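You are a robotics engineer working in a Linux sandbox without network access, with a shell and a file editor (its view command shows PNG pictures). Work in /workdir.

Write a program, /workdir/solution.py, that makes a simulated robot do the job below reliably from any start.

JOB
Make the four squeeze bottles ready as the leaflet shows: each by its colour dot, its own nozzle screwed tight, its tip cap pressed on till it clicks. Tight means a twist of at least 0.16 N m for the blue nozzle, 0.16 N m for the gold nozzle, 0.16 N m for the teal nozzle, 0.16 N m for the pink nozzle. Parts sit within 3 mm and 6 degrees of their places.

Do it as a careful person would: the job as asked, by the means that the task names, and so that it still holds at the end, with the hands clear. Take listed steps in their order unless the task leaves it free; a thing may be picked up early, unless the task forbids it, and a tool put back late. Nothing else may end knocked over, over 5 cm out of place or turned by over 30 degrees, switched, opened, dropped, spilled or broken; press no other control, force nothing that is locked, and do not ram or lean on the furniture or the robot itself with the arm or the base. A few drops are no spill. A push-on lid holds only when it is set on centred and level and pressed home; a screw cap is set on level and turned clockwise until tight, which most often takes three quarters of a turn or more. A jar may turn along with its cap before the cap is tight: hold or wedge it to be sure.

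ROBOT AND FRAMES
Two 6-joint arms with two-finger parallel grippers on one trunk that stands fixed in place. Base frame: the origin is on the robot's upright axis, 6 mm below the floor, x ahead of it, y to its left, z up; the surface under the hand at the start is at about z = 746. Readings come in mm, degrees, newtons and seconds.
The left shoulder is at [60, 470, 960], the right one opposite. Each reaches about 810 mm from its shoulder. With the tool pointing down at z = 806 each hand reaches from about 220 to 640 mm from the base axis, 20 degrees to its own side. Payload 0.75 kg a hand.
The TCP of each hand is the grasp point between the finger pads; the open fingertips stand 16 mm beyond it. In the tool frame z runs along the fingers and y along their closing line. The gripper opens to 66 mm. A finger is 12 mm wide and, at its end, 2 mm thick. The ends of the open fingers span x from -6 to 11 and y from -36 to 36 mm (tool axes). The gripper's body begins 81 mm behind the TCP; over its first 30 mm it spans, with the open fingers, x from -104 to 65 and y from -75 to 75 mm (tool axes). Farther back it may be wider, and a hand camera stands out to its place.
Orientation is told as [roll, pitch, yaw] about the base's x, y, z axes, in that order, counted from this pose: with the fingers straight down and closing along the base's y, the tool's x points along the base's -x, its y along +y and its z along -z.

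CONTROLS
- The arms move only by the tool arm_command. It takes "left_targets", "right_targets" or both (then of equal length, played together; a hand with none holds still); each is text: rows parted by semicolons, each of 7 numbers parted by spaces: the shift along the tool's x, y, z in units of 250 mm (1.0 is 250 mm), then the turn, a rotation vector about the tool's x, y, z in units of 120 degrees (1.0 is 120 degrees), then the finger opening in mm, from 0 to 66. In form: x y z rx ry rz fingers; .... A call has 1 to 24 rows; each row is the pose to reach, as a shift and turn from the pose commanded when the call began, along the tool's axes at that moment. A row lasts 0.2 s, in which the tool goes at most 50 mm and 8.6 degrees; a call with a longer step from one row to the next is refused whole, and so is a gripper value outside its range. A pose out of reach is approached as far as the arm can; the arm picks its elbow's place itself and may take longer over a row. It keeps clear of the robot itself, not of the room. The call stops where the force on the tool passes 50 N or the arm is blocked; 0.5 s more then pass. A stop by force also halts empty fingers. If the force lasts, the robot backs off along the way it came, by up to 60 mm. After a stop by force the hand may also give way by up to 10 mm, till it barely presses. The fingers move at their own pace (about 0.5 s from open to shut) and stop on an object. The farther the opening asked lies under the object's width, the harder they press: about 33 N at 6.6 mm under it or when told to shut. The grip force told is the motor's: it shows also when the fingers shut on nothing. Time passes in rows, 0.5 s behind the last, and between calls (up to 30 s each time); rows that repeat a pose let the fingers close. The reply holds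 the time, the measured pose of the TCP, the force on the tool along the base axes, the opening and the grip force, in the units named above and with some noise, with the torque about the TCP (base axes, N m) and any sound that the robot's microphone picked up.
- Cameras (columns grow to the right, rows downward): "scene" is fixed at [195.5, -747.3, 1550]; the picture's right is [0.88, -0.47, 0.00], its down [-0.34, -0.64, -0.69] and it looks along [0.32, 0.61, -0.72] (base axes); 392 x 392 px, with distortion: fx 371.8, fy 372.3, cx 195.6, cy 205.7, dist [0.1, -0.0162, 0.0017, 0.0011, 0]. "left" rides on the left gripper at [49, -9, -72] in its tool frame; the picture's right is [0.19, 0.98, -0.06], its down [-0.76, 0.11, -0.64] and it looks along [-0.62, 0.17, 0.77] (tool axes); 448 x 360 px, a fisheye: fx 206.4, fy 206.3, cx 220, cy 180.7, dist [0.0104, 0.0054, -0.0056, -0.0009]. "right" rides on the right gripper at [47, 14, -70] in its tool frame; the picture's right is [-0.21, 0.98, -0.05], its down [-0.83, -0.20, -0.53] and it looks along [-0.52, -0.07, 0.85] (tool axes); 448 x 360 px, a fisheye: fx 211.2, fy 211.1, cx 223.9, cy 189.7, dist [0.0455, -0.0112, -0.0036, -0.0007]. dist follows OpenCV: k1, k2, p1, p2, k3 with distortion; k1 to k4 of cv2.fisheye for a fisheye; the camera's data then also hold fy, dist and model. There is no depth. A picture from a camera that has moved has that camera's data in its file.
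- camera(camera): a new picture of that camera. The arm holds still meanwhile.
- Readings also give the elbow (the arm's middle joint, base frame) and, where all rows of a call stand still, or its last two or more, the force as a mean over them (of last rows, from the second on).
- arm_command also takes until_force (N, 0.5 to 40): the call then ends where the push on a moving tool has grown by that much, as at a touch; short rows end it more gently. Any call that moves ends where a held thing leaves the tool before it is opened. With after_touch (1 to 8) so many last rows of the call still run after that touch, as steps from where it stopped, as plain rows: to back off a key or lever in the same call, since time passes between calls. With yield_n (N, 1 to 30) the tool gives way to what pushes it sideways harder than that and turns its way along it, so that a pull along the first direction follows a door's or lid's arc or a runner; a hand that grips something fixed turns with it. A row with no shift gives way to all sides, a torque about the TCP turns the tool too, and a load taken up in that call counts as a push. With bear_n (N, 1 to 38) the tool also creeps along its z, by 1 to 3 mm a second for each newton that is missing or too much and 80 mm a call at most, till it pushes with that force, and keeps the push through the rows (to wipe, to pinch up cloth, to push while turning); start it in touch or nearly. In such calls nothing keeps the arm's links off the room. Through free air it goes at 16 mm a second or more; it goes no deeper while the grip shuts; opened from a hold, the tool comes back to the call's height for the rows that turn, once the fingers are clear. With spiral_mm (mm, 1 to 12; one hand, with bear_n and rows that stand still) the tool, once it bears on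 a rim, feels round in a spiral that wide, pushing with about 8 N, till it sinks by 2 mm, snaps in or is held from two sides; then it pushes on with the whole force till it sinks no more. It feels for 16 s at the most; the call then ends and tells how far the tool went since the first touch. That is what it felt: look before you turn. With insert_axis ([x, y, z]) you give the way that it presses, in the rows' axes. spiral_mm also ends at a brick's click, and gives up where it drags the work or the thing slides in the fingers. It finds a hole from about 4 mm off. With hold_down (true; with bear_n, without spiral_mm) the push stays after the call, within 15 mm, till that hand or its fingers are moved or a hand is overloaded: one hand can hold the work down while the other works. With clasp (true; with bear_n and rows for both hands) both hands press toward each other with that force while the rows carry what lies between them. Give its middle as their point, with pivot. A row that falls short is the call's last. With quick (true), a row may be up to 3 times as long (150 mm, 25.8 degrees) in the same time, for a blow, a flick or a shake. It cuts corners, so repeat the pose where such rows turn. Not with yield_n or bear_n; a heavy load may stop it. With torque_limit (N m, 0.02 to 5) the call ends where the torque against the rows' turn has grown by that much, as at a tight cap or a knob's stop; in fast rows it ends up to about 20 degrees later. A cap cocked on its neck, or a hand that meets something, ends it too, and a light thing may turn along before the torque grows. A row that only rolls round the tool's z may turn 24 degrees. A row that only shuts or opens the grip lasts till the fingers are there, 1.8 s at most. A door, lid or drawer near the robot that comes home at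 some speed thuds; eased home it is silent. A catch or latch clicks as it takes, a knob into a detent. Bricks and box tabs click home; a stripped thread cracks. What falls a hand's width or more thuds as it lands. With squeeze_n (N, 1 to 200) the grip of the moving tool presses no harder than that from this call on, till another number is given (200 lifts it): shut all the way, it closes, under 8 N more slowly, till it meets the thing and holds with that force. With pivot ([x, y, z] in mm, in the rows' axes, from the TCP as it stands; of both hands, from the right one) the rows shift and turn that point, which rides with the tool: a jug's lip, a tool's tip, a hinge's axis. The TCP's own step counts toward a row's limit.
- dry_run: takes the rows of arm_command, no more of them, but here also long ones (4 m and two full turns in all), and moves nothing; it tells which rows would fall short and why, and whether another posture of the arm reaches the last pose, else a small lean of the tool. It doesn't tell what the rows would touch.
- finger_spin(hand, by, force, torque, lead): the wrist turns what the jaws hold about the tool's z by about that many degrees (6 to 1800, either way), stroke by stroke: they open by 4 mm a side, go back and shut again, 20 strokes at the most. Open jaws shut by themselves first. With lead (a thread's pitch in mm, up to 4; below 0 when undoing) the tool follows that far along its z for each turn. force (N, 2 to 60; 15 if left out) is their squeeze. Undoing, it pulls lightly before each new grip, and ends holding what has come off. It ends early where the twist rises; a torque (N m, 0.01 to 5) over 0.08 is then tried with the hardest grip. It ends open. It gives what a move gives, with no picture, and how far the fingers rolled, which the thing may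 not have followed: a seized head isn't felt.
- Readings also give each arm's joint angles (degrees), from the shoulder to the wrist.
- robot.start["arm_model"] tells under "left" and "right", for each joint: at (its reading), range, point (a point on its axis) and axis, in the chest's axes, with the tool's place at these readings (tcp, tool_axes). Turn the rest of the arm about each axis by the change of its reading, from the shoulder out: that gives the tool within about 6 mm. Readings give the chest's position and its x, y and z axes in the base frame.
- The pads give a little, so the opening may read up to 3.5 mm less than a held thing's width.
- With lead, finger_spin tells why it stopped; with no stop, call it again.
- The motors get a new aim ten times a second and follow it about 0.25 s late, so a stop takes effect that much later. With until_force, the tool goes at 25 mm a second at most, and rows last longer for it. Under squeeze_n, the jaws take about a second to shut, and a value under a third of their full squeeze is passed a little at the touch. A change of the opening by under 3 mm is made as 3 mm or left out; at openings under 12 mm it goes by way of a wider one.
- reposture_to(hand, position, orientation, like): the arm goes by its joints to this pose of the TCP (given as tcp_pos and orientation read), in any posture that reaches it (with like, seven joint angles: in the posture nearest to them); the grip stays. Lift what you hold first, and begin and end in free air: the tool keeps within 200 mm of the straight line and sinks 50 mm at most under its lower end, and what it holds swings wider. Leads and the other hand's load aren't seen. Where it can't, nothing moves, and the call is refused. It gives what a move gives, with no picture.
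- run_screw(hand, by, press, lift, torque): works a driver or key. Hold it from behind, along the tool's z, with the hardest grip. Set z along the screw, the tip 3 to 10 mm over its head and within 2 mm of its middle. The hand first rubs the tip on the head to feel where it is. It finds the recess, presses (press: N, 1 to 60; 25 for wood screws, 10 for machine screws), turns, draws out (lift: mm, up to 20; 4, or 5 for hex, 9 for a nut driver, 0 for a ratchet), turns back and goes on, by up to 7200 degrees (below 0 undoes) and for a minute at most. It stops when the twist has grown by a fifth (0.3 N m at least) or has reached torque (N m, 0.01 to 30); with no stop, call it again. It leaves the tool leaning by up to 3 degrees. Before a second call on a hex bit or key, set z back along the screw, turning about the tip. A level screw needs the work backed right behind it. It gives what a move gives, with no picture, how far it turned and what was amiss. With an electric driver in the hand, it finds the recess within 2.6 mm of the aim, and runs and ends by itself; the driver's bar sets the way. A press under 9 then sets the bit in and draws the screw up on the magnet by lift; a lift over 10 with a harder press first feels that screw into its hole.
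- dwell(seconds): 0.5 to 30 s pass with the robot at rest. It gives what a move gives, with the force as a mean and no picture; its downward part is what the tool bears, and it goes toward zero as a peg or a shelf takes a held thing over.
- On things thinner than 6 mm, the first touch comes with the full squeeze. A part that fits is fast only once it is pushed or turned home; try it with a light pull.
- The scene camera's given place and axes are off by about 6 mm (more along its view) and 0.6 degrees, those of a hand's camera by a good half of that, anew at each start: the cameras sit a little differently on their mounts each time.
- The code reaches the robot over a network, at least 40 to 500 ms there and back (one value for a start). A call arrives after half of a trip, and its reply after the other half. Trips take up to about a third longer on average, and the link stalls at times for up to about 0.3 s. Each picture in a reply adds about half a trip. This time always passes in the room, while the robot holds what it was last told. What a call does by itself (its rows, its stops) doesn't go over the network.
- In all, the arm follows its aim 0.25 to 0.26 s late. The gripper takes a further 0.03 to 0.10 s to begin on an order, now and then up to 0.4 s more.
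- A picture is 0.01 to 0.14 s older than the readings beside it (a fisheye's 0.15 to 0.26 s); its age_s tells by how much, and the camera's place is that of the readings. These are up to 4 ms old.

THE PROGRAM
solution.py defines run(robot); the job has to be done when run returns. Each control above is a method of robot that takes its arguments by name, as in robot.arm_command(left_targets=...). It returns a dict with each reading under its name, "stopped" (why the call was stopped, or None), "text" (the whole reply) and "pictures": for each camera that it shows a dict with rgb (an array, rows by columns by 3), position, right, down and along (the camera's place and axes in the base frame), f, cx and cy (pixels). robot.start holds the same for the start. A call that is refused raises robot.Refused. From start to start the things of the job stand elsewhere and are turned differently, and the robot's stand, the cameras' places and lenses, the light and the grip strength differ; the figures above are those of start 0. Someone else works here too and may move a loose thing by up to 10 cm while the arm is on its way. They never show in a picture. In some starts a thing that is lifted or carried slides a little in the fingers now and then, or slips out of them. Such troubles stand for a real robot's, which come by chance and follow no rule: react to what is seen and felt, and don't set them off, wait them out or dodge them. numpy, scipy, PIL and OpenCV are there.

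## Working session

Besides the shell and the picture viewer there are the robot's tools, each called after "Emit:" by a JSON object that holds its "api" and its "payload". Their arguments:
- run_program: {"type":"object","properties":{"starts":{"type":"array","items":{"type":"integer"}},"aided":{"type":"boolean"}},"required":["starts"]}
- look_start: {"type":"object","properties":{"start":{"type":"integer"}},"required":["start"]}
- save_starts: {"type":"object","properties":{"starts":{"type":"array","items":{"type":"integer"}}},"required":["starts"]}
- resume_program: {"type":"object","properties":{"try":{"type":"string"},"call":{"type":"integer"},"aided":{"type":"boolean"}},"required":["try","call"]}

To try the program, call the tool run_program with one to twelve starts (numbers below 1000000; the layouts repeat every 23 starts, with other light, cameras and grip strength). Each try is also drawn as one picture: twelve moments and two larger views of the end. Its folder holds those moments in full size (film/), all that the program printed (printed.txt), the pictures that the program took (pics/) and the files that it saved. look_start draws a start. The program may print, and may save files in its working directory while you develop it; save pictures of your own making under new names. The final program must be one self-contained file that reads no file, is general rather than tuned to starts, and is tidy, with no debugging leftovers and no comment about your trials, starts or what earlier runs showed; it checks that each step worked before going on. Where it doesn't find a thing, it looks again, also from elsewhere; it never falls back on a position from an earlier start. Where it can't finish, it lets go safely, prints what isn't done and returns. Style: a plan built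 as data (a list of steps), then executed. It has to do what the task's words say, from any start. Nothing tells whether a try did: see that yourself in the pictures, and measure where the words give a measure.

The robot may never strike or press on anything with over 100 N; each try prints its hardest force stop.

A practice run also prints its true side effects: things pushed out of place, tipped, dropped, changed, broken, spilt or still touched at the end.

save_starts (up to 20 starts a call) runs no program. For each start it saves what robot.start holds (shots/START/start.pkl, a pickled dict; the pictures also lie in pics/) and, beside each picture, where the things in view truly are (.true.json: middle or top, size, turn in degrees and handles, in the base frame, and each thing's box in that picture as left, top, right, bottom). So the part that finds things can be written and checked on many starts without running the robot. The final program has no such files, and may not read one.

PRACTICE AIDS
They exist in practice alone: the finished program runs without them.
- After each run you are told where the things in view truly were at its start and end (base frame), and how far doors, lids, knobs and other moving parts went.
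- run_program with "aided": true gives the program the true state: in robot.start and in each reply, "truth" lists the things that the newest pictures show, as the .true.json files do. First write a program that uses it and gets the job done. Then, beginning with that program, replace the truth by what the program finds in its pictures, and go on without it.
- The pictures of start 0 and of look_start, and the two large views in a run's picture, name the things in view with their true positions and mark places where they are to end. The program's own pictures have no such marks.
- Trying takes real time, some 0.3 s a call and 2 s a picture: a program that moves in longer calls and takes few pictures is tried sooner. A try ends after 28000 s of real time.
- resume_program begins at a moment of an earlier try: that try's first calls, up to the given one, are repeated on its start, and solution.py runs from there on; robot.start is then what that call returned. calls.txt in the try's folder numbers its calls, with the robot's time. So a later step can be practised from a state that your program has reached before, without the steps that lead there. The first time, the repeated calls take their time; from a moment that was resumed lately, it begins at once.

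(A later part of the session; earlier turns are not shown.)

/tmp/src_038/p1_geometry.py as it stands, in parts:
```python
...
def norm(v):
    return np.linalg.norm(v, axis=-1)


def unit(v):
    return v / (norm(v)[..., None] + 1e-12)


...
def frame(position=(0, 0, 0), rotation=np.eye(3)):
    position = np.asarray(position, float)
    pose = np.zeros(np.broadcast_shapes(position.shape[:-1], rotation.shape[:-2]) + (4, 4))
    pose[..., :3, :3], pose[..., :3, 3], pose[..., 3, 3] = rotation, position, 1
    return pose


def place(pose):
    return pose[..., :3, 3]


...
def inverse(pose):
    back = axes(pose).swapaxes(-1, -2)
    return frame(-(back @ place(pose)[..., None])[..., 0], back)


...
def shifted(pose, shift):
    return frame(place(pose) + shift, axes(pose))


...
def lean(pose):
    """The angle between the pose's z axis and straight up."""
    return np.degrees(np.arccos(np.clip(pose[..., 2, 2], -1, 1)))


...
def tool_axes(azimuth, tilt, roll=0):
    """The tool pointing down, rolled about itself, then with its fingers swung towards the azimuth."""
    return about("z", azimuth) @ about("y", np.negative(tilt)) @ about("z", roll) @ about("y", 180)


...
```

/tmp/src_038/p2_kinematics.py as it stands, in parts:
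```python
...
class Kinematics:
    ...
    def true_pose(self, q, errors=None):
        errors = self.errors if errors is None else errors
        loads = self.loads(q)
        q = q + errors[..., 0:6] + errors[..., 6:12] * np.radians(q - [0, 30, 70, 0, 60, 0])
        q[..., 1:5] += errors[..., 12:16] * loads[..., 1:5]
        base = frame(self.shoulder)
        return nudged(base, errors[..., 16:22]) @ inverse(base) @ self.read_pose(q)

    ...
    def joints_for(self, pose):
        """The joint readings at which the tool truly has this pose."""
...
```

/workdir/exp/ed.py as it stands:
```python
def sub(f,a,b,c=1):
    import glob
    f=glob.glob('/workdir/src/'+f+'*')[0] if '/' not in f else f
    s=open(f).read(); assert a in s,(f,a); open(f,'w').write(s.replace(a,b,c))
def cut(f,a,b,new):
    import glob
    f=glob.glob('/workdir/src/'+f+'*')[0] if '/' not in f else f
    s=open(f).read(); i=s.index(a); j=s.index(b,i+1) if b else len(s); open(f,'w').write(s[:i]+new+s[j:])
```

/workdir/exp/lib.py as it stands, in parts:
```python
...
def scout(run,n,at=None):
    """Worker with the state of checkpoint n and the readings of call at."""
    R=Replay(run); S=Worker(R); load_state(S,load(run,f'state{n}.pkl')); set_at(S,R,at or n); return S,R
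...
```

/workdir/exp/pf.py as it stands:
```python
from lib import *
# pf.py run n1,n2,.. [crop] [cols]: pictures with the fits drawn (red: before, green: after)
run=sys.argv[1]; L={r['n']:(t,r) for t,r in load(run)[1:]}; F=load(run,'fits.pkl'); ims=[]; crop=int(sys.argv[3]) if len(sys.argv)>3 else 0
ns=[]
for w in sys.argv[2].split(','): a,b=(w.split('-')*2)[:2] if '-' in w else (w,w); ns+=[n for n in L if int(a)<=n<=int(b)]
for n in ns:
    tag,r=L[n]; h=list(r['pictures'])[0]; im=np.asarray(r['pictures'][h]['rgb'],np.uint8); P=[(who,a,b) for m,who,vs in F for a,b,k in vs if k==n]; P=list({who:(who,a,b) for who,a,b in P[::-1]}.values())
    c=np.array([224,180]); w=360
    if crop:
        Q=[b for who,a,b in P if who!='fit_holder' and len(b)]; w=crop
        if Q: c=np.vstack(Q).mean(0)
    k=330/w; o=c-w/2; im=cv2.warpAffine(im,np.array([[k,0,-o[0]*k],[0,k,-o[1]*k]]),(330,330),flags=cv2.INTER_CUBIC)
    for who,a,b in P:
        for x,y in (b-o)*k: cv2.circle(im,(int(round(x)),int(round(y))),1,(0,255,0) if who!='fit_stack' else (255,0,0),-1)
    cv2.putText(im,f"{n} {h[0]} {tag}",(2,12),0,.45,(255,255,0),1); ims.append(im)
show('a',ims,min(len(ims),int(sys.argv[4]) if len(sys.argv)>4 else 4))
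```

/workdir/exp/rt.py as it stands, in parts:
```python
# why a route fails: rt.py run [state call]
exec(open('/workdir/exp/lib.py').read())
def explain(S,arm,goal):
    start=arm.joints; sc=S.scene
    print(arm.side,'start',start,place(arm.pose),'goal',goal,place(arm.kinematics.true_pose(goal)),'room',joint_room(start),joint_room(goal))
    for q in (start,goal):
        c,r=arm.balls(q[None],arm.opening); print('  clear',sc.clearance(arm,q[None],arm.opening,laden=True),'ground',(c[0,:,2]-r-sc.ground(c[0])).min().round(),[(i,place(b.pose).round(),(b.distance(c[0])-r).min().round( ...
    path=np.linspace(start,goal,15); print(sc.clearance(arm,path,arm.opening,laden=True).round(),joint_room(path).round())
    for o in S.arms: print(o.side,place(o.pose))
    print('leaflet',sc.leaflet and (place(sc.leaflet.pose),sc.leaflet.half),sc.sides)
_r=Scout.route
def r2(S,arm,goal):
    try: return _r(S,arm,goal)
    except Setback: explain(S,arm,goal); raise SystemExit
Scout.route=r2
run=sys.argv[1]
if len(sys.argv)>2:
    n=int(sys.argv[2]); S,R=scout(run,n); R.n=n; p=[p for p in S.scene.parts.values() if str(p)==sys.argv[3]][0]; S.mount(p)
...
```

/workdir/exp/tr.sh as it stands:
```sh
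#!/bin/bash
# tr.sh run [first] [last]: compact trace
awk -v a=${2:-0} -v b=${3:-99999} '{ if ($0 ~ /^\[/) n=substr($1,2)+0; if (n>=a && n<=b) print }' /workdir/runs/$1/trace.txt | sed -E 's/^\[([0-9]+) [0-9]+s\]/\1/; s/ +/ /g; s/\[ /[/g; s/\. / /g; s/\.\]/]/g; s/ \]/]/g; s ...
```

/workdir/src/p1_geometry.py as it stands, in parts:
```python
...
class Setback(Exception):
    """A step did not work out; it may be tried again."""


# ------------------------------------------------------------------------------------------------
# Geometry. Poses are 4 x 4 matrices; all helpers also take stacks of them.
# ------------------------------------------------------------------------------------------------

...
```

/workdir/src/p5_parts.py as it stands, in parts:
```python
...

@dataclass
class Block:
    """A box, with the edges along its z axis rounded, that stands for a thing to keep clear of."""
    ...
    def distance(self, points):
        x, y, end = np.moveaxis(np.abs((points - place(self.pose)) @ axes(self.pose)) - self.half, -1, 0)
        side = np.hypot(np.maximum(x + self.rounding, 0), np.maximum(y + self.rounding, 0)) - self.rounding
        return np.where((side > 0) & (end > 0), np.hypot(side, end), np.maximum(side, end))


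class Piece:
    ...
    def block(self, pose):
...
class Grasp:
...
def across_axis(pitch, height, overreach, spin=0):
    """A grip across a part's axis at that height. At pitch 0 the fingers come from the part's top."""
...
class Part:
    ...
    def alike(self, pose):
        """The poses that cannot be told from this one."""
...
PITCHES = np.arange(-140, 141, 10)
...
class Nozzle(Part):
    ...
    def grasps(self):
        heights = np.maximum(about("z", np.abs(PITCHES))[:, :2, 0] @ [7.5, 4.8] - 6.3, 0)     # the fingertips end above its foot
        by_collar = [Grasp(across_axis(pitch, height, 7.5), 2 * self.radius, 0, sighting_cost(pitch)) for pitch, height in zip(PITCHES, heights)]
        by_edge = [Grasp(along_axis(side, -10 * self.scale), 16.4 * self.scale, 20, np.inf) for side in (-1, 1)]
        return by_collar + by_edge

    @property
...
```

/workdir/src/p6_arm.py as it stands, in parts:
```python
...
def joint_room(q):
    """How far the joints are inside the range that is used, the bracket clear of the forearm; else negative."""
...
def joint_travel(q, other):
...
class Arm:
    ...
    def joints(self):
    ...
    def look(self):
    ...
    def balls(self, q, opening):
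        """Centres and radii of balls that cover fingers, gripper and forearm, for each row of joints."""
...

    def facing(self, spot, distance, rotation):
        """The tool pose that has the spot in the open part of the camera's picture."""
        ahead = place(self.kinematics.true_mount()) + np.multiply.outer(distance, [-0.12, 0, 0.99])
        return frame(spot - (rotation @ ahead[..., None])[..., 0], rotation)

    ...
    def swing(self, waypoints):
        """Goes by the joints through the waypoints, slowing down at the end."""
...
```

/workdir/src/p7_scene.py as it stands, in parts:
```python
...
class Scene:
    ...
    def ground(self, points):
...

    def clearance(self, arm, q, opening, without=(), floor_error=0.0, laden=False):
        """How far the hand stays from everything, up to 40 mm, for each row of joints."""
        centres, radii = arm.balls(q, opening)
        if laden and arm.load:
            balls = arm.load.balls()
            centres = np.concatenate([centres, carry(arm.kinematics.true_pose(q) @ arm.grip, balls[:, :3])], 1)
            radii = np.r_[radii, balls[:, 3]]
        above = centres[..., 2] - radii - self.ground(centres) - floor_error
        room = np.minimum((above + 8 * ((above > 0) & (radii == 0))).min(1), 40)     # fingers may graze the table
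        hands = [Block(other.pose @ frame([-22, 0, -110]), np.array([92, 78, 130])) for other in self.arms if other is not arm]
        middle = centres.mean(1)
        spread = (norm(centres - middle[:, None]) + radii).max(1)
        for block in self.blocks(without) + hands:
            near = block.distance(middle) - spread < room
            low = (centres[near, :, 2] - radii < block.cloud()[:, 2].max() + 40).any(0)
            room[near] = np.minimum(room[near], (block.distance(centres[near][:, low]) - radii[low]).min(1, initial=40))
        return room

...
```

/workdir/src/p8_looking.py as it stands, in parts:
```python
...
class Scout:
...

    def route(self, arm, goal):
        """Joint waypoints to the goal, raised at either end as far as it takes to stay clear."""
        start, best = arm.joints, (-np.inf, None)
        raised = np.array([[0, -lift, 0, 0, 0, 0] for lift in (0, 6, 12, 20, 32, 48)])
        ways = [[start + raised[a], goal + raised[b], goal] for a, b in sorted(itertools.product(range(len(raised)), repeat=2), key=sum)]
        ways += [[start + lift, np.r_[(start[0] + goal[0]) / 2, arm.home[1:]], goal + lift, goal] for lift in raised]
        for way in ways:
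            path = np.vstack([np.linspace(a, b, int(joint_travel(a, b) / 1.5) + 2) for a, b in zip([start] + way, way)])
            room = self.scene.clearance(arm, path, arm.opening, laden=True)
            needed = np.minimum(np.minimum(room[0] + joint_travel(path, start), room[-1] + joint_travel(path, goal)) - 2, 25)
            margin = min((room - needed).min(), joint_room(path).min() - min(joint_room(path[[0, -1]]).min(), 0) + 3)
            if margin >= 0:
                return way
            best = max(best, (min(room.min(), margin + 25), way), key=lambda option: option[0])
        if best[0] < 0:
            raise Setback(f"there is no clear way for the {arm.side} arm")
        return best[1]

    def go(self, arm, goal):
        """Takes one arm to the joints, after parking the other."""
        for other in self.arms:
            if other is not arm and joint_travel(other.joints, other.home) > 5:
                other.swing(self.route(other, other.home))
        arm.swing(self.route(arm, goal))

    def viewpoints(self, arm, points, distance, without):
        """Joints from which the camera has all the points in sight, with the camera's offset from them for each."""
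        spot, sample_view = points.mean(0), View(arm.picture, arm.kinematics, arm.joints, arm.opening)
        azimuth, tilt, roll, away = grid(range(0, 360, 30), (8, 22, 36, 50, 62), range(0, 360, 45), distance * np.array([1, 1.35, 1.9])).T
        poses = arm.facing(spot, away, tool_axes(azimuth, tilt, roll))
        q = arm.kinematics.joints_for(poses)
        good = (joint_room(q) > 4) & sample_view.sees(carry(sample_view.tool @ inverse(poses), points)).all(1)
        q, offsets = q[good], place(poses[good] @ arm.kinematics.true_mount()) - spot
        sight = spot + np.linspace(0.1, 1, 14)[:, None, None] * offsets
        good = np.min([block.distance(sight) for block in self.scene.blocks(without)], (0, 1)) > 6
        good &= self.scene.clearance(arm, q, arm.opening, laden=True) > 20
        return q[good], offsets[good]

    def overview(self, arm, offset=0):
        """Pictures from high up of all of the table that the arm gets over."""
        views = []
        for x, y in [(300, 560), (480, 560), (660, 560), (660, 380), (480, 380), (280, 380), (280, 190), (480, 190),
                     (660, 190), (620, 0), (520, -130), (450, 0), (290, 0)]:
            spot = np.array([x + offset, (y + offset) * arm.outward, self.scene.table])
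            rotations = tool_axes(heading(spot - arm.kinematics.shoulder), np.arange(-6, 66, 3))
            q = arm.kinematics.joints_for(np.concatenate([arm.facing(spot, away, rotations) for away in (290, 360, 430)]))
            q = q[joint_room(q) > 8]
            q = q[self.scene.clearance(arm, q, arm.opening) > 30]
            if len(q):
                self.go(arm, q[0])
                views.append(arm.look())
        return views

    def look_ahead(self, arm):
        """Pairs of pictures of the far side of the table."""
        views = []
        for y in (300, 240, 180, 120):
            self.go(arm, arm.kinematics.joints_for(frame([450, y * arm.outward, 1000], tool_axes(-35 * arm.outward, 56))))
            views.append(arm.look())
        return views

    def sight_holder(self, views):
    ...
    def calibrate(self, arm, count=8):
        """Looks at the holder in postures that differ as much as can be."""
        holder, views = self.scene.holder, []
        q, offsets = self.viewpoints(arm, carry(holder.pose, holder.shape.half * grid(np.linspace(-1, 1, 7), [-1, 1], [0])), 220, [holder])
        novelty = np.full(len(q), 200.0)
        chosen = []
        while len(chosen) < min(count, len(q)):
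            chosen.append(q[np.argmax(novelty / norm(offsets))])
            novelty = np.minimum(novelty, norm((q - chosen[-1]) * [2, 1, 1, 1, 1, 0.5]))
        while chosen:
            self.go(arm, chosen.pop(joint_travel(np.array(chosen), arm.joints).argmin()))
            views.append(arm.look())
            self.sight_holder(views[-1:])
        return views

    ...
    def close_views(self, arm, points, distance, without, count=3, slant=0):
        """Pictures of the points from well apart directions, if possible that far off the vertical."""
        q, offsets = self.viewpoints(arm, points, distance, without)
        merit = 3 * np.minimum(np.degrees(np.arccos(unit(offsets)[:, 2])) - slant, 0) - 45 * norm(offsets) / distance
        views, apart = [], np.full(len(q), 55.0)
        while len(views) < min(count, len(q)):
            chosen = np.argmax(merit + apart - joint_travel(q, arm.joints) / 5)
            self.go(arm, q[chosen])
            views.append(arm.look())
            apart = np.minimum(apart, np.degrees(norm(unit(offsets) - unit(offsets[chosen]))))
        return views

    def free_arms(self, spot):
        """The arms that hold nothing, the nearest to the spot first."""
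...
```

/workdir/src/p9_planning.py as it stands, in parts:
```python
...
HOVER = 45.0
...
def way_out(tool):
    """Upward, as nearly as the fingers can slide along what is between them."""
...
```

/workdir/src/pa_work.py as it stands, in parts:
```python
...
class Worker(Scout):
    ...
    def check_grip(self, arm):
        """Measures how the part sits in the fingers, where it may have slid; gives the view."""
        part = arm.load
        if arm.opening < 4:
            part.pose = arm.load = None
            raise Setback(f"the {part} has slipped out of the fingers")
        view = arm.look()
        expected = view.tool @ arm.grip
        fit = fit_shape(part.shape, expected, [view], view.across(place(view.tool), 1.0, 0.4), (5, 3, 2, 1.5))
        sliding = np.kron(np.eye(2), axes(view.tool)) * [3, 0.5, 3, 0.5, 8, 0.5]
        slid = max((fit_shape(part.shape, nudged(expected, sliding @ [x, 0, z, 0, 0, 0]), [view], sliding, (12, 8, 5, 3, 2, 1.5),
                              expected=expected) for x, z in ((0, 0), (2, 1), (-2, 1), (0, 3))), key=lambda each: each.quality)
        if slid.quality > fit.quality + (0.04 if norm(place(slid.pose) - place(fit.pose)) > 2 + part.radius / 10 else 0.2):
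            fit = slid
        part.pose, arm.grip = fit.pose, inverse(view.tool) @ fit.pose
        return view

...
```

View /workdir/runs/043_start0/film.png

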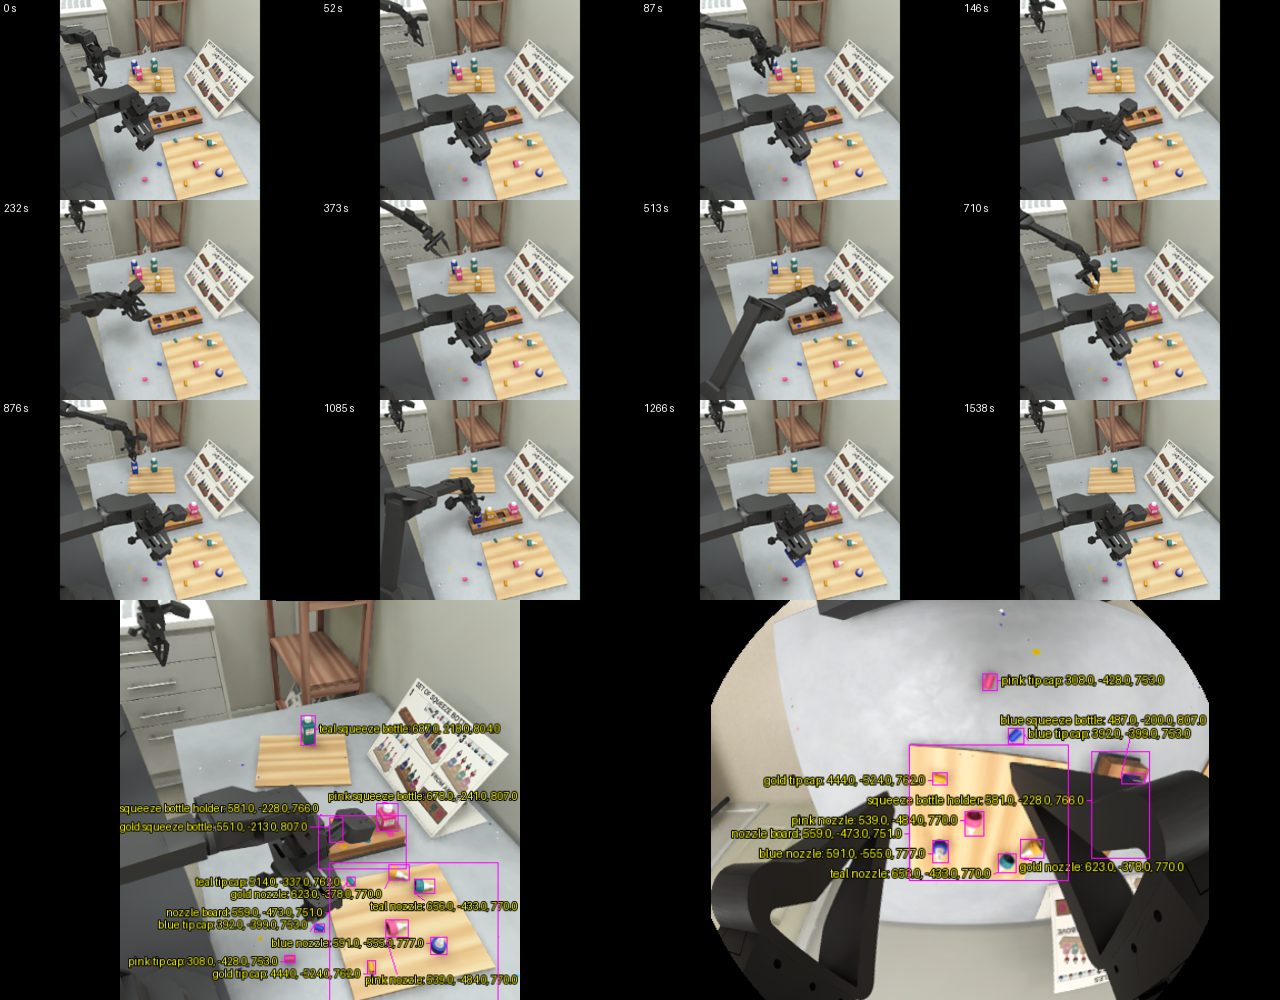

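```bash
cd /workdir && cat > /tmp/e.py <<'EOF'
exec(open('/workdir/exp/ed.py').read())
sub('p1','''    """A step did not work out; it may be tried again."""
''','''    """A step did not work out; it may be tried again."""


class NoWay(Setback):
    """An arm cannot get to a place without touching something."""
''')
sub('p5','''        side = np.hypot(np.maximum(x + self.rounding, 0), np.maximum(y + self.rounding, 0)) - self.rounding
        return np.where((side > 0) & (end > 0), np.hypot(side, end), np.maximum(side, end))
''','''        return past_corner(past_corner(x + self.rounding, y + self.rounding) - self.rounding, end)
''')
sub('p5','''@dataclass
class Block:''','''def past_corner(a, b):
    """The distance from a square corner, given those from its two faces; negative inside."""
    return np.where((a > 0) & (b > 0), np.hypot(a, b), np.maximum(a, b))


@dataclass
class Block:''')
cut('p8','''    def route(''','''    def viewpoints(''','''    def route(self, arm, goal):
        """Joint waypoints to the goal, raised at either end and drawn in on the way as far as it takes to stay clear."""
        start, best = arm.joints, (-np.inf, None)
        raised = np.array([[0, -lift, 0, 0, 0, 0] for lift in (0, 6, 12, 20, 32, 48)])
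        drawn_in = [np.r_[(start[0] + goal[0]) / 2 - arm.outward * inward, arm.home[1:]] for inward in (0, 12, 25)]
        ways = [[start + raised[a], goal + raised[b], goal] for a, b in sorted(itertools.product(range(len(raised)), repeat=2), key=sum)]
        ways += [[start + lift, via, goal + lift, goal] for via in drawn_in for lift in raised]
        for way in ways:
            path = np.vstack([np.linspace(a, b, int(joint_travel(a, b) / 1.5) + 2) for a, b in zip([start] + way, way)])
            room = self.scene.clearance(arm, path, arm.opening, laden=True)
            needed = np.minimum(np.minimum(room[0] + joint_travel(path, start), room[-1] + joint_travel(path, goal)) - 2, 25)
            margin = min((room - needed).min(), joint_room(path).min() - min(joint_room(path[[0, -1]]).min(), 0) + 3)
            if margin >= 0:
                return way
            if room.min() > min(room[0] - 2, room[-1] - 2, 0) and margin > max(best[0], -25):
                best = (margin, way)
        if best[1] is None:
            raise NoWay(f"there is no clear way for the {arm.side} arm")
        return best[1]

    def go(self, arm, goal):
        """Takes one arm to the joints, after parking the other."""
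        for other in self.arms:
            if other is not arm and joint_travel(other.joints, other.home) > 5:
                other.swing(self.route(other, other.home))
        arm.swing(self.route(arm, goal))

    def look_from(self, arm, q):
        """A list of the one picture from the joints; empty if there is no clear way there."""
        try:
            self.go(arm, q)
        except NoWay:
            return []
        return [arm.look()]

''')
sub('p8','''            if len(q):
                self.go(arm, q[0])
                views.append(arm.look())
''','''            if len(q):
                views += self.look_from(arm, q[0])
''')
sub('p8','''            self.go(arm, arm.kinematics.joints_for(frame([450, y * arm.outward, 1000], tool_axes(-35 * arm.outward, 56))))
            views.append(arm.look())
''','''            views += self.look_from(arm, arm.kinematics.joints_for(frame([450, y * arm.outward, 1000], tool_axes(-35 * arm.outward, 56))))
''')
sub('p8','''            self.go(arm, chosen.pop(joint_travel(np.array(chosen), arm.joints).argmin()))
            views.append(arm.look())
            self.sight_holder(views[-1:])
''','''            newest = self.look_from(arm, chosen.pop(joint_travel(np.array(chosen), arm.joints).argmin()))
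            self.sight_holder(newest)
            views += newest
''')
sub('p8','''        while len(views) < min(count, len(q)):
            chosen = np.argmax(merit + apart - joint_travel(q, arm.joints) / 5)
            self.go(arm, q[chosen])
            views.append(arm.look())
            apart = np.minimum(apart, np.degrees(norm(unit(offsets) - unit(offsets[chosen]))))
''','''        for _ in range(min(count + 4, len(q))):
            if len(views) < count:
                chosen = np.argmax(merit + apart - joint_travel(q, arm.joints) / 5)
                views += self.look_from(arm, q[chosen])
                apart = np.minimum(apart, np.degrees(norm(unit(offsets) - unit(offsets[chosen]))))
                merit[chosen] = -np.inf
''')
EOF
python3 /tmp/e.py; cd exp; python3 rt.py 043_start13 2>&1 | tail -3; python3 rt.py 043_start0 352 "teal bottle" 2>&1 | tail -1;  python3 rt.py 043_start1 1901 "blue nozzle" 2>&1 | tail -1; cat nw.py; cd ..; exp/tr.sh 043_start22 | grep -B3 Setback | cut -c1-150 | head -5;  exp/tr.sh 043_start9 | grep -B3 -A8 "Setback: there" | cut -c1-150 | head -15; exp/tr.sh 043_start4 | grep -B3 -A8 "Setback: there is no way to handle the gold" | cut -c1-150 | head -15
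```

```text
                                    like=self.reading("joint angles").tolist())
  File "<string>", line 35, in g
End: (4, 'reposture_to')
Setback: the left arm has left its way
Setback: the right arm has left its way
exec(open('lib.py').read())
run,n,name=sys.argv[1],int(sys.argv[2]),sys.argv[3]; S,R=scout(run,n); sc=S.scene; p=[p for p in sc.parts.values() if str(p)==name][0]; print(place(p.pose),p.pose[:3,2],p.floor(p.pose)-sc.table,sc.ground(place(p.pose))-sc.table)
print('near',sorted((int(b.distance(place(p.pose))),b.half.round().tolist()) for b in sc.blocks([p]))[:3])
for a in S.arms:
    for len_ in (0,3,6):
        c,t=rate_grasps(sc,a,p,p.pose,p.grasps,len_); c2,_=rate_grasps(sc,a,p,sc.seat(p),p.grasps,len_); f=lambda c:[int(PITCHES[i]) if i<len(PITCHES) else 'x%d'%i for i in np.flatnonzero(c.min(1)<np.inf)]
        print(a.side,len_,'take',f(c),'seat',f(c2)[:14])
1347 mount teal nozzle
1366 find teal tip cap 
1384 inspect -> [1 -1 1] l90/90
Setback: there is no way to handle the teal nozzle
--
1464 fit release q0.33/76 [-2.1 4.7 2.2 -3.4 2.5 5.1]
1464 fit release q0.09/76 [2.2 -0.3 2 -1.7 1.1 0.5]
1478 inspect -> [0 0 0] l114/114
Setback: there is no way to handle the gold nozzle
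1478 recover
1478 find_holder
1501 fit fit_holder q0.61/1850 [-0.1 0.6 0.6 0 -0.3 0]
1501 mount gold nozzle
1515 inspect -> [0 -1 -2] l114/114
1515 pick_up L gold nozzle pitch70/w29 [335 14 762] t45
1520 fit reach_over q0.72/110 [0.2 -0.3 0.1 0.3 -0.1 0.1]
1525 close_on -> w-0.9 [0.4 -0.4 -0.1 0 -0.3 -0.2]
1490 fit release q0.85/88 [6.8 2.3 -0.8 -0.5 0.3 -0.8]
1490 fit release q0.76/88 [-6.2 -2.6 0.3 -0.2 0.4 3.5]
1504 inspect -> [-1 4 -3] l0/0
Setback: there is no way to handle the gold nozzle
1504 recover
1504 find_holder
1527 fit fit_holder q0.60/1865 [0.2 1.7 1 0.3 -0.5 0.2]
1527 mount gold nozzle
1541 inspect -> [-3 2 -2] l0/0
1541 pick_up L gold nozzle pitch30/w29 [319 1 753] t30
1548 fit reach_over q0.71/106 [0.4 -0.5 0.4 0.1 0.1 0]
1555 close_on -> w-1.1 [0.2 -0.4 0.6 -0.3 0 0.2]
```

```bash
cd /workdir && exp/tr.sh 043_start4 | grep -A90 -m1 "mount blue nozzle" | grep -v "fit release" | cut -c1-150
```

```text
1773 mount blue nozzle
1792 inspect -> [-2 -1 0] l90/90
1792 pick_up R blue nozzle pitch-180/w16 [583 -108 773] t60
1799 fit reach_over q0.76/117 [-0.9 0.8 0.6 -0.2 -0.3 0.1]
1804 close_on -> w-0.3 [-0.5 0.6 0.6 -0.1 -0.1 0.3]
1807 fit check_grip q0.78/76 [-0.3 0 0.1 -0.4 -0.5 0.5]
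1807 check_grip -> ('[-4 0 1] l91/91', ([2.3, 0.3, 25.9]))
1807 put_down R [318 -4 776] t20
1813 fit check_grip q0.70/76 [0 -0.1 0.1 0.3 0.2 -0.2]
1813 check_grip -> ('[-3 3 -1] l89/90', ([2.3, 0.2, 25.8]))
1821 lower -> -0.106 [-0.4 -1.2 -0.1 -0.4 0.1 -0.2]
1843 inspect -> [-2 4 -3] l114/114
1843 pick_up R blue nozzle pitch130/w29 [320 7 758] t18
1848 fit reach_over q0.82/85 [-0.3 -0.2 0]
1853 close_on -> w-1.5 [1.2 0.6 0.1 0.2 -0.1 -0.1]
1856 fit check_grip q0.89/48 [0 0 0.4 0.3 0.2 0.2]
1856 check_grip -> ('[-2 4 -2] l114/113', ([1.5, 0 , 8.1]))
1856 put_down R [320 -1 758] t40
1862 fit check_grip q0.81/48 [0 0 0.1 0 -0.1 0.2]
1862 check_grip -> ('[-1 2 -2] l90/90', ([1.4, 0 , 8]))
1870 lower -> -0.0832 [0.1 -0.6 -0.1 -0.1 0 -0.1]
1888 inspect -> [-1 1 -2] l114/114
1888 pick_up R blue nozzle pitch110/w29 [331 -4 759] t18
1895 fit reach_over q0.80/97 [-0.7 1 -0.1 0 -0.5 0.1]
1902 close_on -> w-1.1 [0.2 0.4 0.3 0.2 0 0.1]
1905 fit check_grip q0.82/57 [0.2 0.1 -0.2 -0.1 -0.9 -0.1]
1905 check_grip -> ('[-2 3 -2] l113/113', ([1.6, 0.1, 8.9]))
1905 put_down R [322 0 760] t21
1909 fit check_grip q0.85/59 [0.2 0.1 -0.2 0.6 -0.4 -0.4]
1909 check_grip -> ('[-2 3 -2] l89/90', ([1.5, 0 , 9.1]))
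1917 lower -> -0.659 [-0.6 -0.8 -0.7 -0.1 0.1 0]
1937 inspect -> [-2 3 -2] l114/113
1937 pick_up R blue nozzle pitch130/w29 [329 3 758] t18
1946 fit reach_over q0.84/84 [-0.2 -0.3 -0.3 0 0 0.1]
1955 close_on -> w-1.1 [-0.7 -0.4 0.1 -0.2 -0.1 -0.1]
1958 fit check_grip q0.87/49 [0 0 0.4 0.4 -0.3 0]
1958 check_grip -> ('[-2 3 -3] l113/113', ([0.9, 0 , 8.4]))
1958 put_down R [319 -1 758] t40
1962 fit check_grip q0.83/48 [0 0.1 0 0 -0.2 -0.1]
1962 check_grip -> ('[-1 3 -2] l90/90', ([0.9, 0.1, 8.4]))
1970 lower -> 0.523 [0.2 0.2 0.5 0.1 -0.2 -0.1]
1988 inspect -> [-1 2 -1] l114/114
1988 pick_up R blue nozzle pitch110/w29 [332 -4 759] t18
1995 fit reach_over q0.78/97 [-0.6 0.5 -0.2 0 -0.5 0]
2002 close_on -> w-1.5 [-1 1.5 0.1 0.2 -0.1 0.3]
2005 fit check_grip q0.72/55 [0 0 -0.2 0 -0.6 -0.1]
2005 check_grip -> ('[-2 3 -1] l113/113', ([0.5, -0.1, 8.3]))
2005 put_down R [322 -1 759] t21
2009 fit check_grip q0.76/56 [0.2 0 -0.2 0.6 -0.4 -0.3]
2009 check_grip -> ('[-3 2 -1] l89/89', ([0.5, -0.2, 8.5]))
2017 lower -> 0.0532 [0.2 -0.5 0.1 -0.1 0.2 0.2]
Setback: the blue nozzle has not got to its place
2023 recover
2023 find_holder
2046 fit fit_holder q0.63/1868 [0.2 0.4 1 0.2 -0.4 0]
2046 mount blue nozzle
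2063 inspect -> [-2 2 -3] l90/90
Setback: there is no way to handle the blue nozzle
2063 recover
2063 find_holder
2086 fit fit_holder q0.63/1849 [0.2 0.2 0.9 0.3 -0.4 0]
2086 mount blue nozzle
2103 inspect -> [-3 2 -2] l90/90
Setback: there is no way to handle the blue nozzle
2103 recover
2103 find_holder
2126 fit fit_holder q0.62/1846 [0.2 -0.1 0.9 0.3 -0.4 0]
2126 mount blue nozzle
2143 inspect -> [-3 2 -3] l90/90
Setback: there is no way to handle the blue nozzle
2143 recover
2143 find_holder
2166 fit fit_holder q0.62/1857 [-0.2 0.2 0.6 0.2 -0.5 -0.1]
2166 mount blue nozzle
2183 inspect -> [-2 2 -2] l90/90
Setback: there is no way to handle the blue nozzle
```

```bash
cd /workdir && cat > /tmp/e.py <<'EOF'
exec(open('/workdir/exp/ed.py').read())
sub('p7','''    def clearance(self, arm, q, opening, without=(), floor_error=0.0, laden=False):
        """How far the hand stays from everything, up to 40 mm, for each row of joints."""''','''    def clearance(self, arm, q, opening, without=(), floor_error=0.0, laden=False, other_parked=True):
        """How far the hand stays from everything, up to 40 mm, for each row of joints."""''')
sub('p7','''        hands = [Block(other.pose @ frame([-22, 0, -110]), np.array([92, 78, 130])) for other in self.arms if other is not arm]
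''','''        hands = [other.block(other.home if other_parked else other.joints) for other in self.arms if other is not arm]
''')
sub('p6','''    def facing(''','''    def block(self, q):
        return Block(self.kinematics.true_pose(q) @ frame([-22, 0, -110]), np.array([92, 78, 130]))

    def facing(''')
sub('p8','room = self.scene.clearance(arm, path, arm.opening, laden=True)','room = self.scene.clearance(arm, path, arm.opening, laden=True, other_parked=False)')
EOF
python3 /tmp/e.py; cd exp; python3 nw.py 043_start22 1384 "teal nozzle"; python3 nw.py 043_start4 2063 "blue nozzle";  python3 nw.py 043_start4 1773 "blue nozzle"; python3 pf.py 043_start22 1347-1366 0 3
```

```text
[ 714.21 -106.12  764.6 ] [-0.99  0.13  0.  ] 0.5523808003306385 0.0
near [(46, [60.0, 248.0, 164.0]), (115, [3.0, 3.0, 6.0]), (121, [9.0, 9.0, 7.0])]
left 0 take [] seat [-80, -70, -60, -50, -40, -30, -20, -10, 0, 10, 20, 30, 40, 50]
left 3 take [] seat [-80, -70, -60, -50, -40, -30, -20, -10, 0, 10, 20, 30, 40, 50]
left 6 take [] seat [-80, -70, -60, -50, -40, -30, -20, -10, 0, 10, 20, 30, 40, 50]
right 0 take [] seat [-80, -70, -60, 60, 70, 80]
right 3 take [] seat [-80, -70, -60, 60, 70, 80]
right 6 take [] seat [-80, -70, -60, -50, 60, 70, 80]
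[325.32  -1.25 748.21] [0.52 0.85 0.  ] -2.4778665659921444 0.0
near [(111, [6.0, 6.0, 10.0]), (143, [202, 592, 66]), (152, [6.0, 6.0, 10.0])]
left 0 take [-120, -110, -100, -90, -80, -70, -60, -50, -40, 50, 60, 70, 80, 90, 100, 110, 120, 'x29', 'x30'] seat [-80, -70, -60, -50, -40, -30, -20, -10, 10, 20, 30, 40, 50, 60]
left 3 take [-130, -120, -110, -100, -90, -80, -70, -60, -50, -40, -30, 50, 60, 70, 80, 90, 100, 110, 120, 'x29', 'x30'] seat [-80, -70, -60, -50, -40, -30, -20, -10, 10, 20, 30, 40, 50, 60]
left 6 take [-130, -120, -110, -100, -90, -80, -70, -60, -50, -40, -30, 40, 50, 60, 70, 80, 90, 100, 110, 120, 130, 'x29', 'x30'] seat [-80, -70, -60, -50, -40, -30, -20, -10, 10, 20, 30, 40, 50, 60]
right 0 take [-120, -110, 80, 90, 100, 110, 120, 140, 'x29', 'x30'] seat []
right 3 take [-130, -120, -110, -100, -90, -80, 80, 90, 100, 110, 120, 130, 140, 'x29', 'x30'] seat []
right 6 take [-130, -120, -110, -100, -90, -80, 80, 90, 100, 110, 120, 130, 140, 'x29', 'x30'] seat []
[597.38 -87.13 758.23] [-0.82  0.57  0.  ] 7.513118584993663 9.0
near [(95, [136.0, 47.0, 20.0]), (117, [60.0, 252.0, 166.0]), (124, [20.0, 20.0, 40.0])]
left 0 take [] seat [-80, -70, -60, -50, -40, -30, -20, -10, 10, 20, 30, 40, 50, 60]
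left 3 take [] seat [-80, -70, -60, -50, -40, -30, -20, -10, 10, 20, 30, 40, 50, 60]
left 6 take [] seat [-80, -70, -60, -50, -40, -30, -20, -10, 10, 20, 30, 40, 50, 60]
right 0 take ['x29', 'x30'] seat []
right 3 take [-90, -80, -70, 50, 70, 80, 90, 'x29', 'x30'] seat []
right 6 take [-100, -90, -80, -70, -60, -50, -40, 40, 50, 60, 70, 80, 90, 100, 'x29', 'x30'] seat []
```

View /workdir/runs/043_start22/film.png

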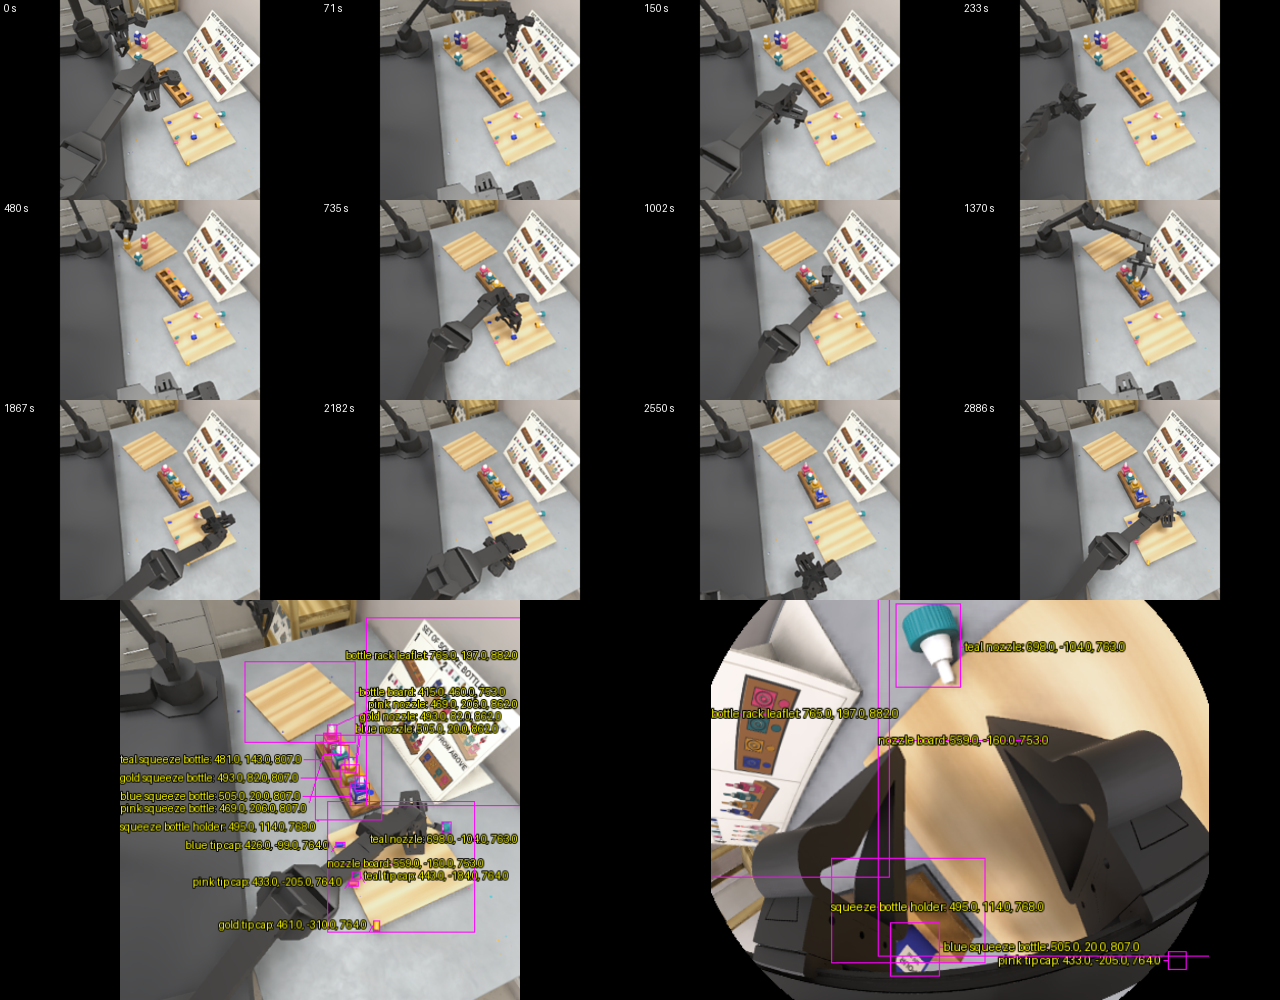

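```bash
cd /workdir && cat src/p2_kinematics.py | sed -n 5,74p; cat > exp/nw2.py <<'EOF'
exec(open('/workdir/exp/lib.py').read())
run,n,name=sys.argv[1],int(sys.argv[2]),sys.argv[3]; S,R=scout(run,n); sc=S.scene; p=[p for p in sc.parts.values() if str(p)==name][0]; a=S.free_arms(place(p.pose))[0]
print(R.start['arm_model'][a.side]['range'])
for i,g in enumerate(p.grasps):
    T=p.alike(p.pose)@inverse(g.grip); T=T[lean(T)>92]
    if not len(T): continue
    q=a.kinematics.joints_for(T); ab=a.kinematics.joints_for(shifted(T,HOVER*way_out(T))); ok=joint_room(q)>-25
    if not ok.any(): continue
    T,q,ab=T[ok],q[ok],ab[ok]; room=sc.clearance(a,q,g.opening,[p]); k=np.argmax(np.minimum(room,joint_room(q))); c,r=a.balls(q[k:k+1],g.opening); gr=c[0,:,2]-r-sc.ground(c[0])
    print(PITCHES[i] if i<29 else i,'tilt %d'%(180-lean(T[k])),q[k].round(),'jr %d %d room %.1f ground %.1f ball %d'%(joint_room(q[k]),joint_room(ab[k]),room[k],gr.min(),gr.argmin()))
EOF
python3 exp/nw2.py 043_start22 1384 "teal nozzle"
```

```text
UPPER_ARM, FOREARM, HAND_LENGTH, ELBOW_CRANK = 305.85, 300.0, 199.7, 11.23

# What the readings miss, and how large each part is expected to be.
ERROR_SIZES = np.concatenate([
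    [0.4, 0.3, 0.4, 1.5, 1.5, 1.5],      # zero of each joint
    [0.3, 0.3, 0.3, 0.4, 0.4, 0.3],      # drift of each joint per radian
    [0.3, 0.3, 0.3, 0.3],                # sag of shoulder, elbow, forearm and wrist
    [3.0, 3.0, 3.0, 0.5, 0.5, 0.5],      # place of the arm on the trunk
    [3.0, 3.0, 4.0, 0.35, 0.35, 0.35],   # place of the camera on the hand
])


class Kinematics:
    """One arm's geometry, with what calibration has learnt about its errors."""

    def __init__(self, shoulder, camera_mount):
        self.shoulder, self.camera_mount = np.array(shoulder, float), camera_mount
        self.errors = np.zeros(len(ERROR_SIZES))

    def links(self, q):
        """The poses of elbow, wrist and tool."""
        waist = about("z", q[..., 0])
        elbow = self.shoulder + UPPER_ARM * (waist @ about("y", q[..., 1] + ELBOW_CRANK))[..., 2]
        forearm = waist @ about("y", q[..., 1] + q[..., 2])
        wrist = frame(elbow + FOREARM * forearm[..., 2], forearm @ about("z", q[..., 3]))
        tool = axes(wrist) @ about("y", q[..., 4]) @ about("z", q[..., 5])
        return frame(elbow, forearm), wrist, frame(place(wrist) + HAND_LENGTH * tool[..., 2], tool)

    def read_pose(self, q):
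        return self.links(q)[2]

    def read_joints(self, pose):
        """The joints at which the robot would read this pose; NaN where it is out of reach."""
        wrist = place(pose) - HAND_LENGTH * pose[..., :3, 2] - self.shoulder
        cosine = (norm(wrist) ** 2 - UPPER_ARM ** 2 - FOREARM ** 2) / (2 * UPPER_ARM * FOREARM)
        bend = np.arccos(np.where(np.abs(cosine) < 1.01, np.clip(cosine, -1, 1), np.nan))
        raised = (np.arctan2(norm(wrist[..., :2]), wrist[..., 2])
                  - np.arctan2(FOREARM * np.sin(bend), UPPER_ARM + FOREARM * np.cos(bend)))
        waist, raised, bend = heading(wrist), np.degrees(raised), np.degrees(bend)
        rest = (about("z", waist) @ about("y", raised + bend)).swapaxes(-1, -2) @ axes(pose)
        return np.stack([waist, raised - ELBOW_CRANK, bend + ELBOW_CRANK, heading(rest[..., 2]), lean(rest),
                         heading(rest[..., 2, :] * [-1, 1, 1])], -1)

    def loads(self, q):
        """The hand's weight on each joint, about 1 where it has its full leverage."""
        elbow, wrist, tool = self.links(q)
        mass = place(wrist) + 100 * tool[..., :3, 2]
        hinges = [(self.shoulder, UP, 500), (self.shoulder, elbow[..., :3, 1], 500), (place(elbow), elbow[..., :3, 1], 300),
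                  *((place(wrist), axis, 100) for axis in (wrist[..., :3, 2], wrist[..., :3, 1], tool[..., :3, 2]))]
        return np.stack([np.cross(mass - at, axis)[..., 2] / lever for at, axis, lever in hinges], -1)

    def true_pose(self, q, errors=None):
        errors = self.errors if errors is None else errors
        loads = self.loads(q)
        q = q + errors[..., 0:6] + errors[..., 6:12] * np.radians(q - [0, 30, 70, 0, 60, 0])
        q[..., 1:5] += errors[..., 12:16] * loads[..., 1:5]
        base = frame(self.shoulder)
        return nudged(base, errors[..., 16:22]) @ inverse(base) @ self.read_pose(q)

    def true_mount(self, errors=None):
        return nudged(self.camera_mount, (self.errors if errors is None else errors)[..., 22:28])

    def joints_for(self, pose):
        """The joint readings at which the tool truly has this pose."""
        q = self.read_joints(pose)
        for _ in range(2):
            q = self.read_joints(pose @ inverse(self.true_pose(q)) @ self.read_pose(q))
        return q


[[-175.0, 175.0], [-104.0, 70.0], [0.0, 0.0], [2.0, 178.0], [-175.0, 175.0], [-105.0, 126.0], [-175.0, 175.0]]
-60 tilt 48 [26. 78. 24. 21. 34. 36.] jr -10 1 room -8.4 ground -8.4 ball 39
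-50 tilt 48 [ 30.  76.  29. -11.  30.  61.] jr -7 2 room -5.2 ground -5.2 ball 39
-40 tilt 56 [ 33.  73.  38. -47.  22.  98.] jr -5 4 room -8.2 ground -8.2 ball 39
-30 tilt 61 [ 37.  79.  30. -67.  33. 108.] jr -10 0 room -13.2 ground -13.2 ball 202
-20 tilt 71 [ 38.  84.  27. -85.  38. 124.] jr -15 -3 room -30.5 ground -30.5 ball 202
-10 tilt 82 [  39.   91.   20. -102.   43.  157.] jr -22 -6 room -44.8 ground -44.8 ball 202
10 tilt 85 [  39.   91.   22. -109.   42.    4.] jr -22 -7 room -65.6 ground -65.6 ball 185
20 tilt 77 [  37.   79.   41. -116.   33.    4.] jr -11 0 room -54.8 ground -54.8 ball 212
30 tilt 71 [  34.   74.   48. -125.   22.   11.] jr -5 3 room -37.8 ground -37.8 ball 212
40 tilt 52 [ 35.  79.  25. -40.  35. -98.] jr -10 0 room -20.0 ground -15.8 ball 212
50 tilt 48 [  31.   75.   30.  -12.   29. -118.] jr -7 3 room -8.1 ground -8.1 ball 121
60 tilt 48 [  26.   77.   26.   22.   32. -144.] jr -9 2 room -10.4 ground -10.4 ball 121
70 tilt 61 [  20.   88.   11.   58.   43. -168.] jr -20 -4 room -23.5 ground -23.5 ball 185
```

```bash
cd /workdir && cat > /tmp/e.py <<'EOF'
exec(open('/workdir/exp/ed.py').read())
sub('p5','''        return by_collar + by_edge
''','''        by_tip = [Grasp(across_axis(pitch, 30.5 * self.scale, 4), 7 * self.scale, 25, np.inf) for pitch in range(-70, 71, 10)]
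        return by_collar + by_edge + by_tip
''')
sub('pa','if arm.opening < 4:','if arm.opening < 2.5:')
EOF
python3 /tmp/e.py; cd exp; python3 nw.py 043_start22 1384 "teal nozzle" | tail -3; cd ..; exp/tr.sh 043_start18 | grep -B42 -A3 -m1 "Setback" | cut -c1-150
```

```text
right 0 take [] seat [-80, -70, -60, 60, 70, 80, 'x31', 'x32', 'x44', 'x45']
right 3 take [] seat [-80, -70, -60, 60, 70, 80, 'x31', 'x32', 'x44', 'x45']
right 6 take [] seat [-80, -70, -60, -50, 60, 70, 80, 'x31', 'x32', 'x44', 'x45']
995 tighten gold nozzle
1000 fit fit_holder q0.52/376 [-0.5 -0.3 -0.1 -0.1 0.3 0.3]
1000 fit fit_stack q0.56/95 [0.5 0 -0.1]
1022 rehearse -> ('R', 'pitch10/w29', 140, '1 5 5 6 2 0 2 4 2 2 5')
1029 close_on -> w-0.7 [0.7 0.3 2.2 0.2 -0.2 0]
1033 turn -> 0 35:-1 70:1 105:3 140:3 turned 140 true 140 holder [473 -105] 164.0
1040 close_on -> w-1.3 [0.4 0.3 1.3 0.1 -0.1 0.1]
1044 turn -> 0 35:5 70:4 105:4 140:2 turned 280 true 1 holder [473 -105] 164.0
1051 close_on -> w-0.9 [0.2 0.7 0.6 0.1 -0.1 0]
1055 turn -> 0 35:2 70:1 105:-2 140:1 turned 420 true -138 holder [473 -105] 164.0
1062 close_on -> w-0.9 [-0.4 -0.3 -0.1 0 0.2 -0.3]
1074 turn -> 0 11:6 23:0 35:2 46:2 58:-1 70:1 81:2 93:1 105:5 116:6 128:5 140:3 turned 560 true 84 holder [473 -105] 164.0
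1081 close_on -> w-1.1 [0.1 -0.1 0.5 0.1 -0.1 -0.1]
1089 turn -> 1 11:4 23:0 35:3 46:3 58:14 58:11! turned 618 true 29 holder [473 -105] 164.0
1097 close_on -> w-1.4 [-0.1 0 0.4 -0.1 0 0]
1107 turn -> 1 4:24 4:22! 8:21 12:19 16:53 16:58! turned 634 true 17 holder [473 -105] 164.0
1110 fit release q0.46/105 [-0.2 -3.4 -3.5 -0.4 -0.1 1.8]
1110 fit release q0.09/92 [-1.2 0.3 0.3 0.6 2.8 0.1]
1110 fit release q0.10/98 [3.8 -1.9 -1.8 5.8 -6.9 0]
1120 fit fit_holder q0.59/954 [-0.5 -0.3 1.1 -0.1 0.1 -0.3]
1120 fit review q0.67/120 [0.4 0.1 1.2 0 0 0.1]
1120 review -> 1 ('[0 -1 -1] l0/0', np.True_, 634, ([0., 0., 0]))
1120 mount teal nozzle
1132 inspect -> [0 0 0] l90/90
1132 pick_up R teal nozzle pitch60/w29 [490 -296 773] t29
1139 fit reach_over q0.89/114 [0.3 0.2 0.1 0 -0.1 0]
1144 close_on -> w-1.1 [-0.3 0.1 -1.4 0.1 -0.1 0.1]
1147 fit check_grip q0.65/82 [0 0.5 0 0 0 -0.1]
1147 check_grip -> ('[0 1 0] l90/91', ([3.6, 0.5, 7.9]))
1147 set_in_place R [442 -105 859] t60
1155 fit check_grip q0.71/82 [0.1 0 -0.1 0.1 0.2 0]
1155 check_grip -> ('[-1 1 -1] l0/0', ([3.6, 0.5, 8.1]))
1155 fit fit_holder q0.46/221 [-2.1 1.4 1 0.2 0 -0.2]
1155 fit fit_stack q0.55/90 [1.3 -0.7 1.3]
1165 lower -> 0.902 [-0.1 0.2 0.9 0.1 0 -0.1]
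1166 press -> 1 
1169 fit release q0.22/111 [-0.2 -1.3 0.8 -0.7 1.9 -0.1]
1169 fit release q0.49/103 [0.3 6.1 0.3 12.3 -10.6 0.2]
1169 fit release q0.12/99 [0 -0.8 -1.3 -2.1 6.9 0]
1181 fit fit_holder q0.45/667 [2.4 -0.7 0.3 -0.1 0.2 -0.1]
1181 fit review q0.21/146 [-1.5 -1.2 0.1]
1181 review -> 0 ('NONE', False, 0, False)
Setback: the teal nozzle has not stayed in its place
1181 recover
1181 find_holder
1197 fit fit_holder q0.51/1853 [-0.9 0.4 1 -0.3 0.3 0.1]
```

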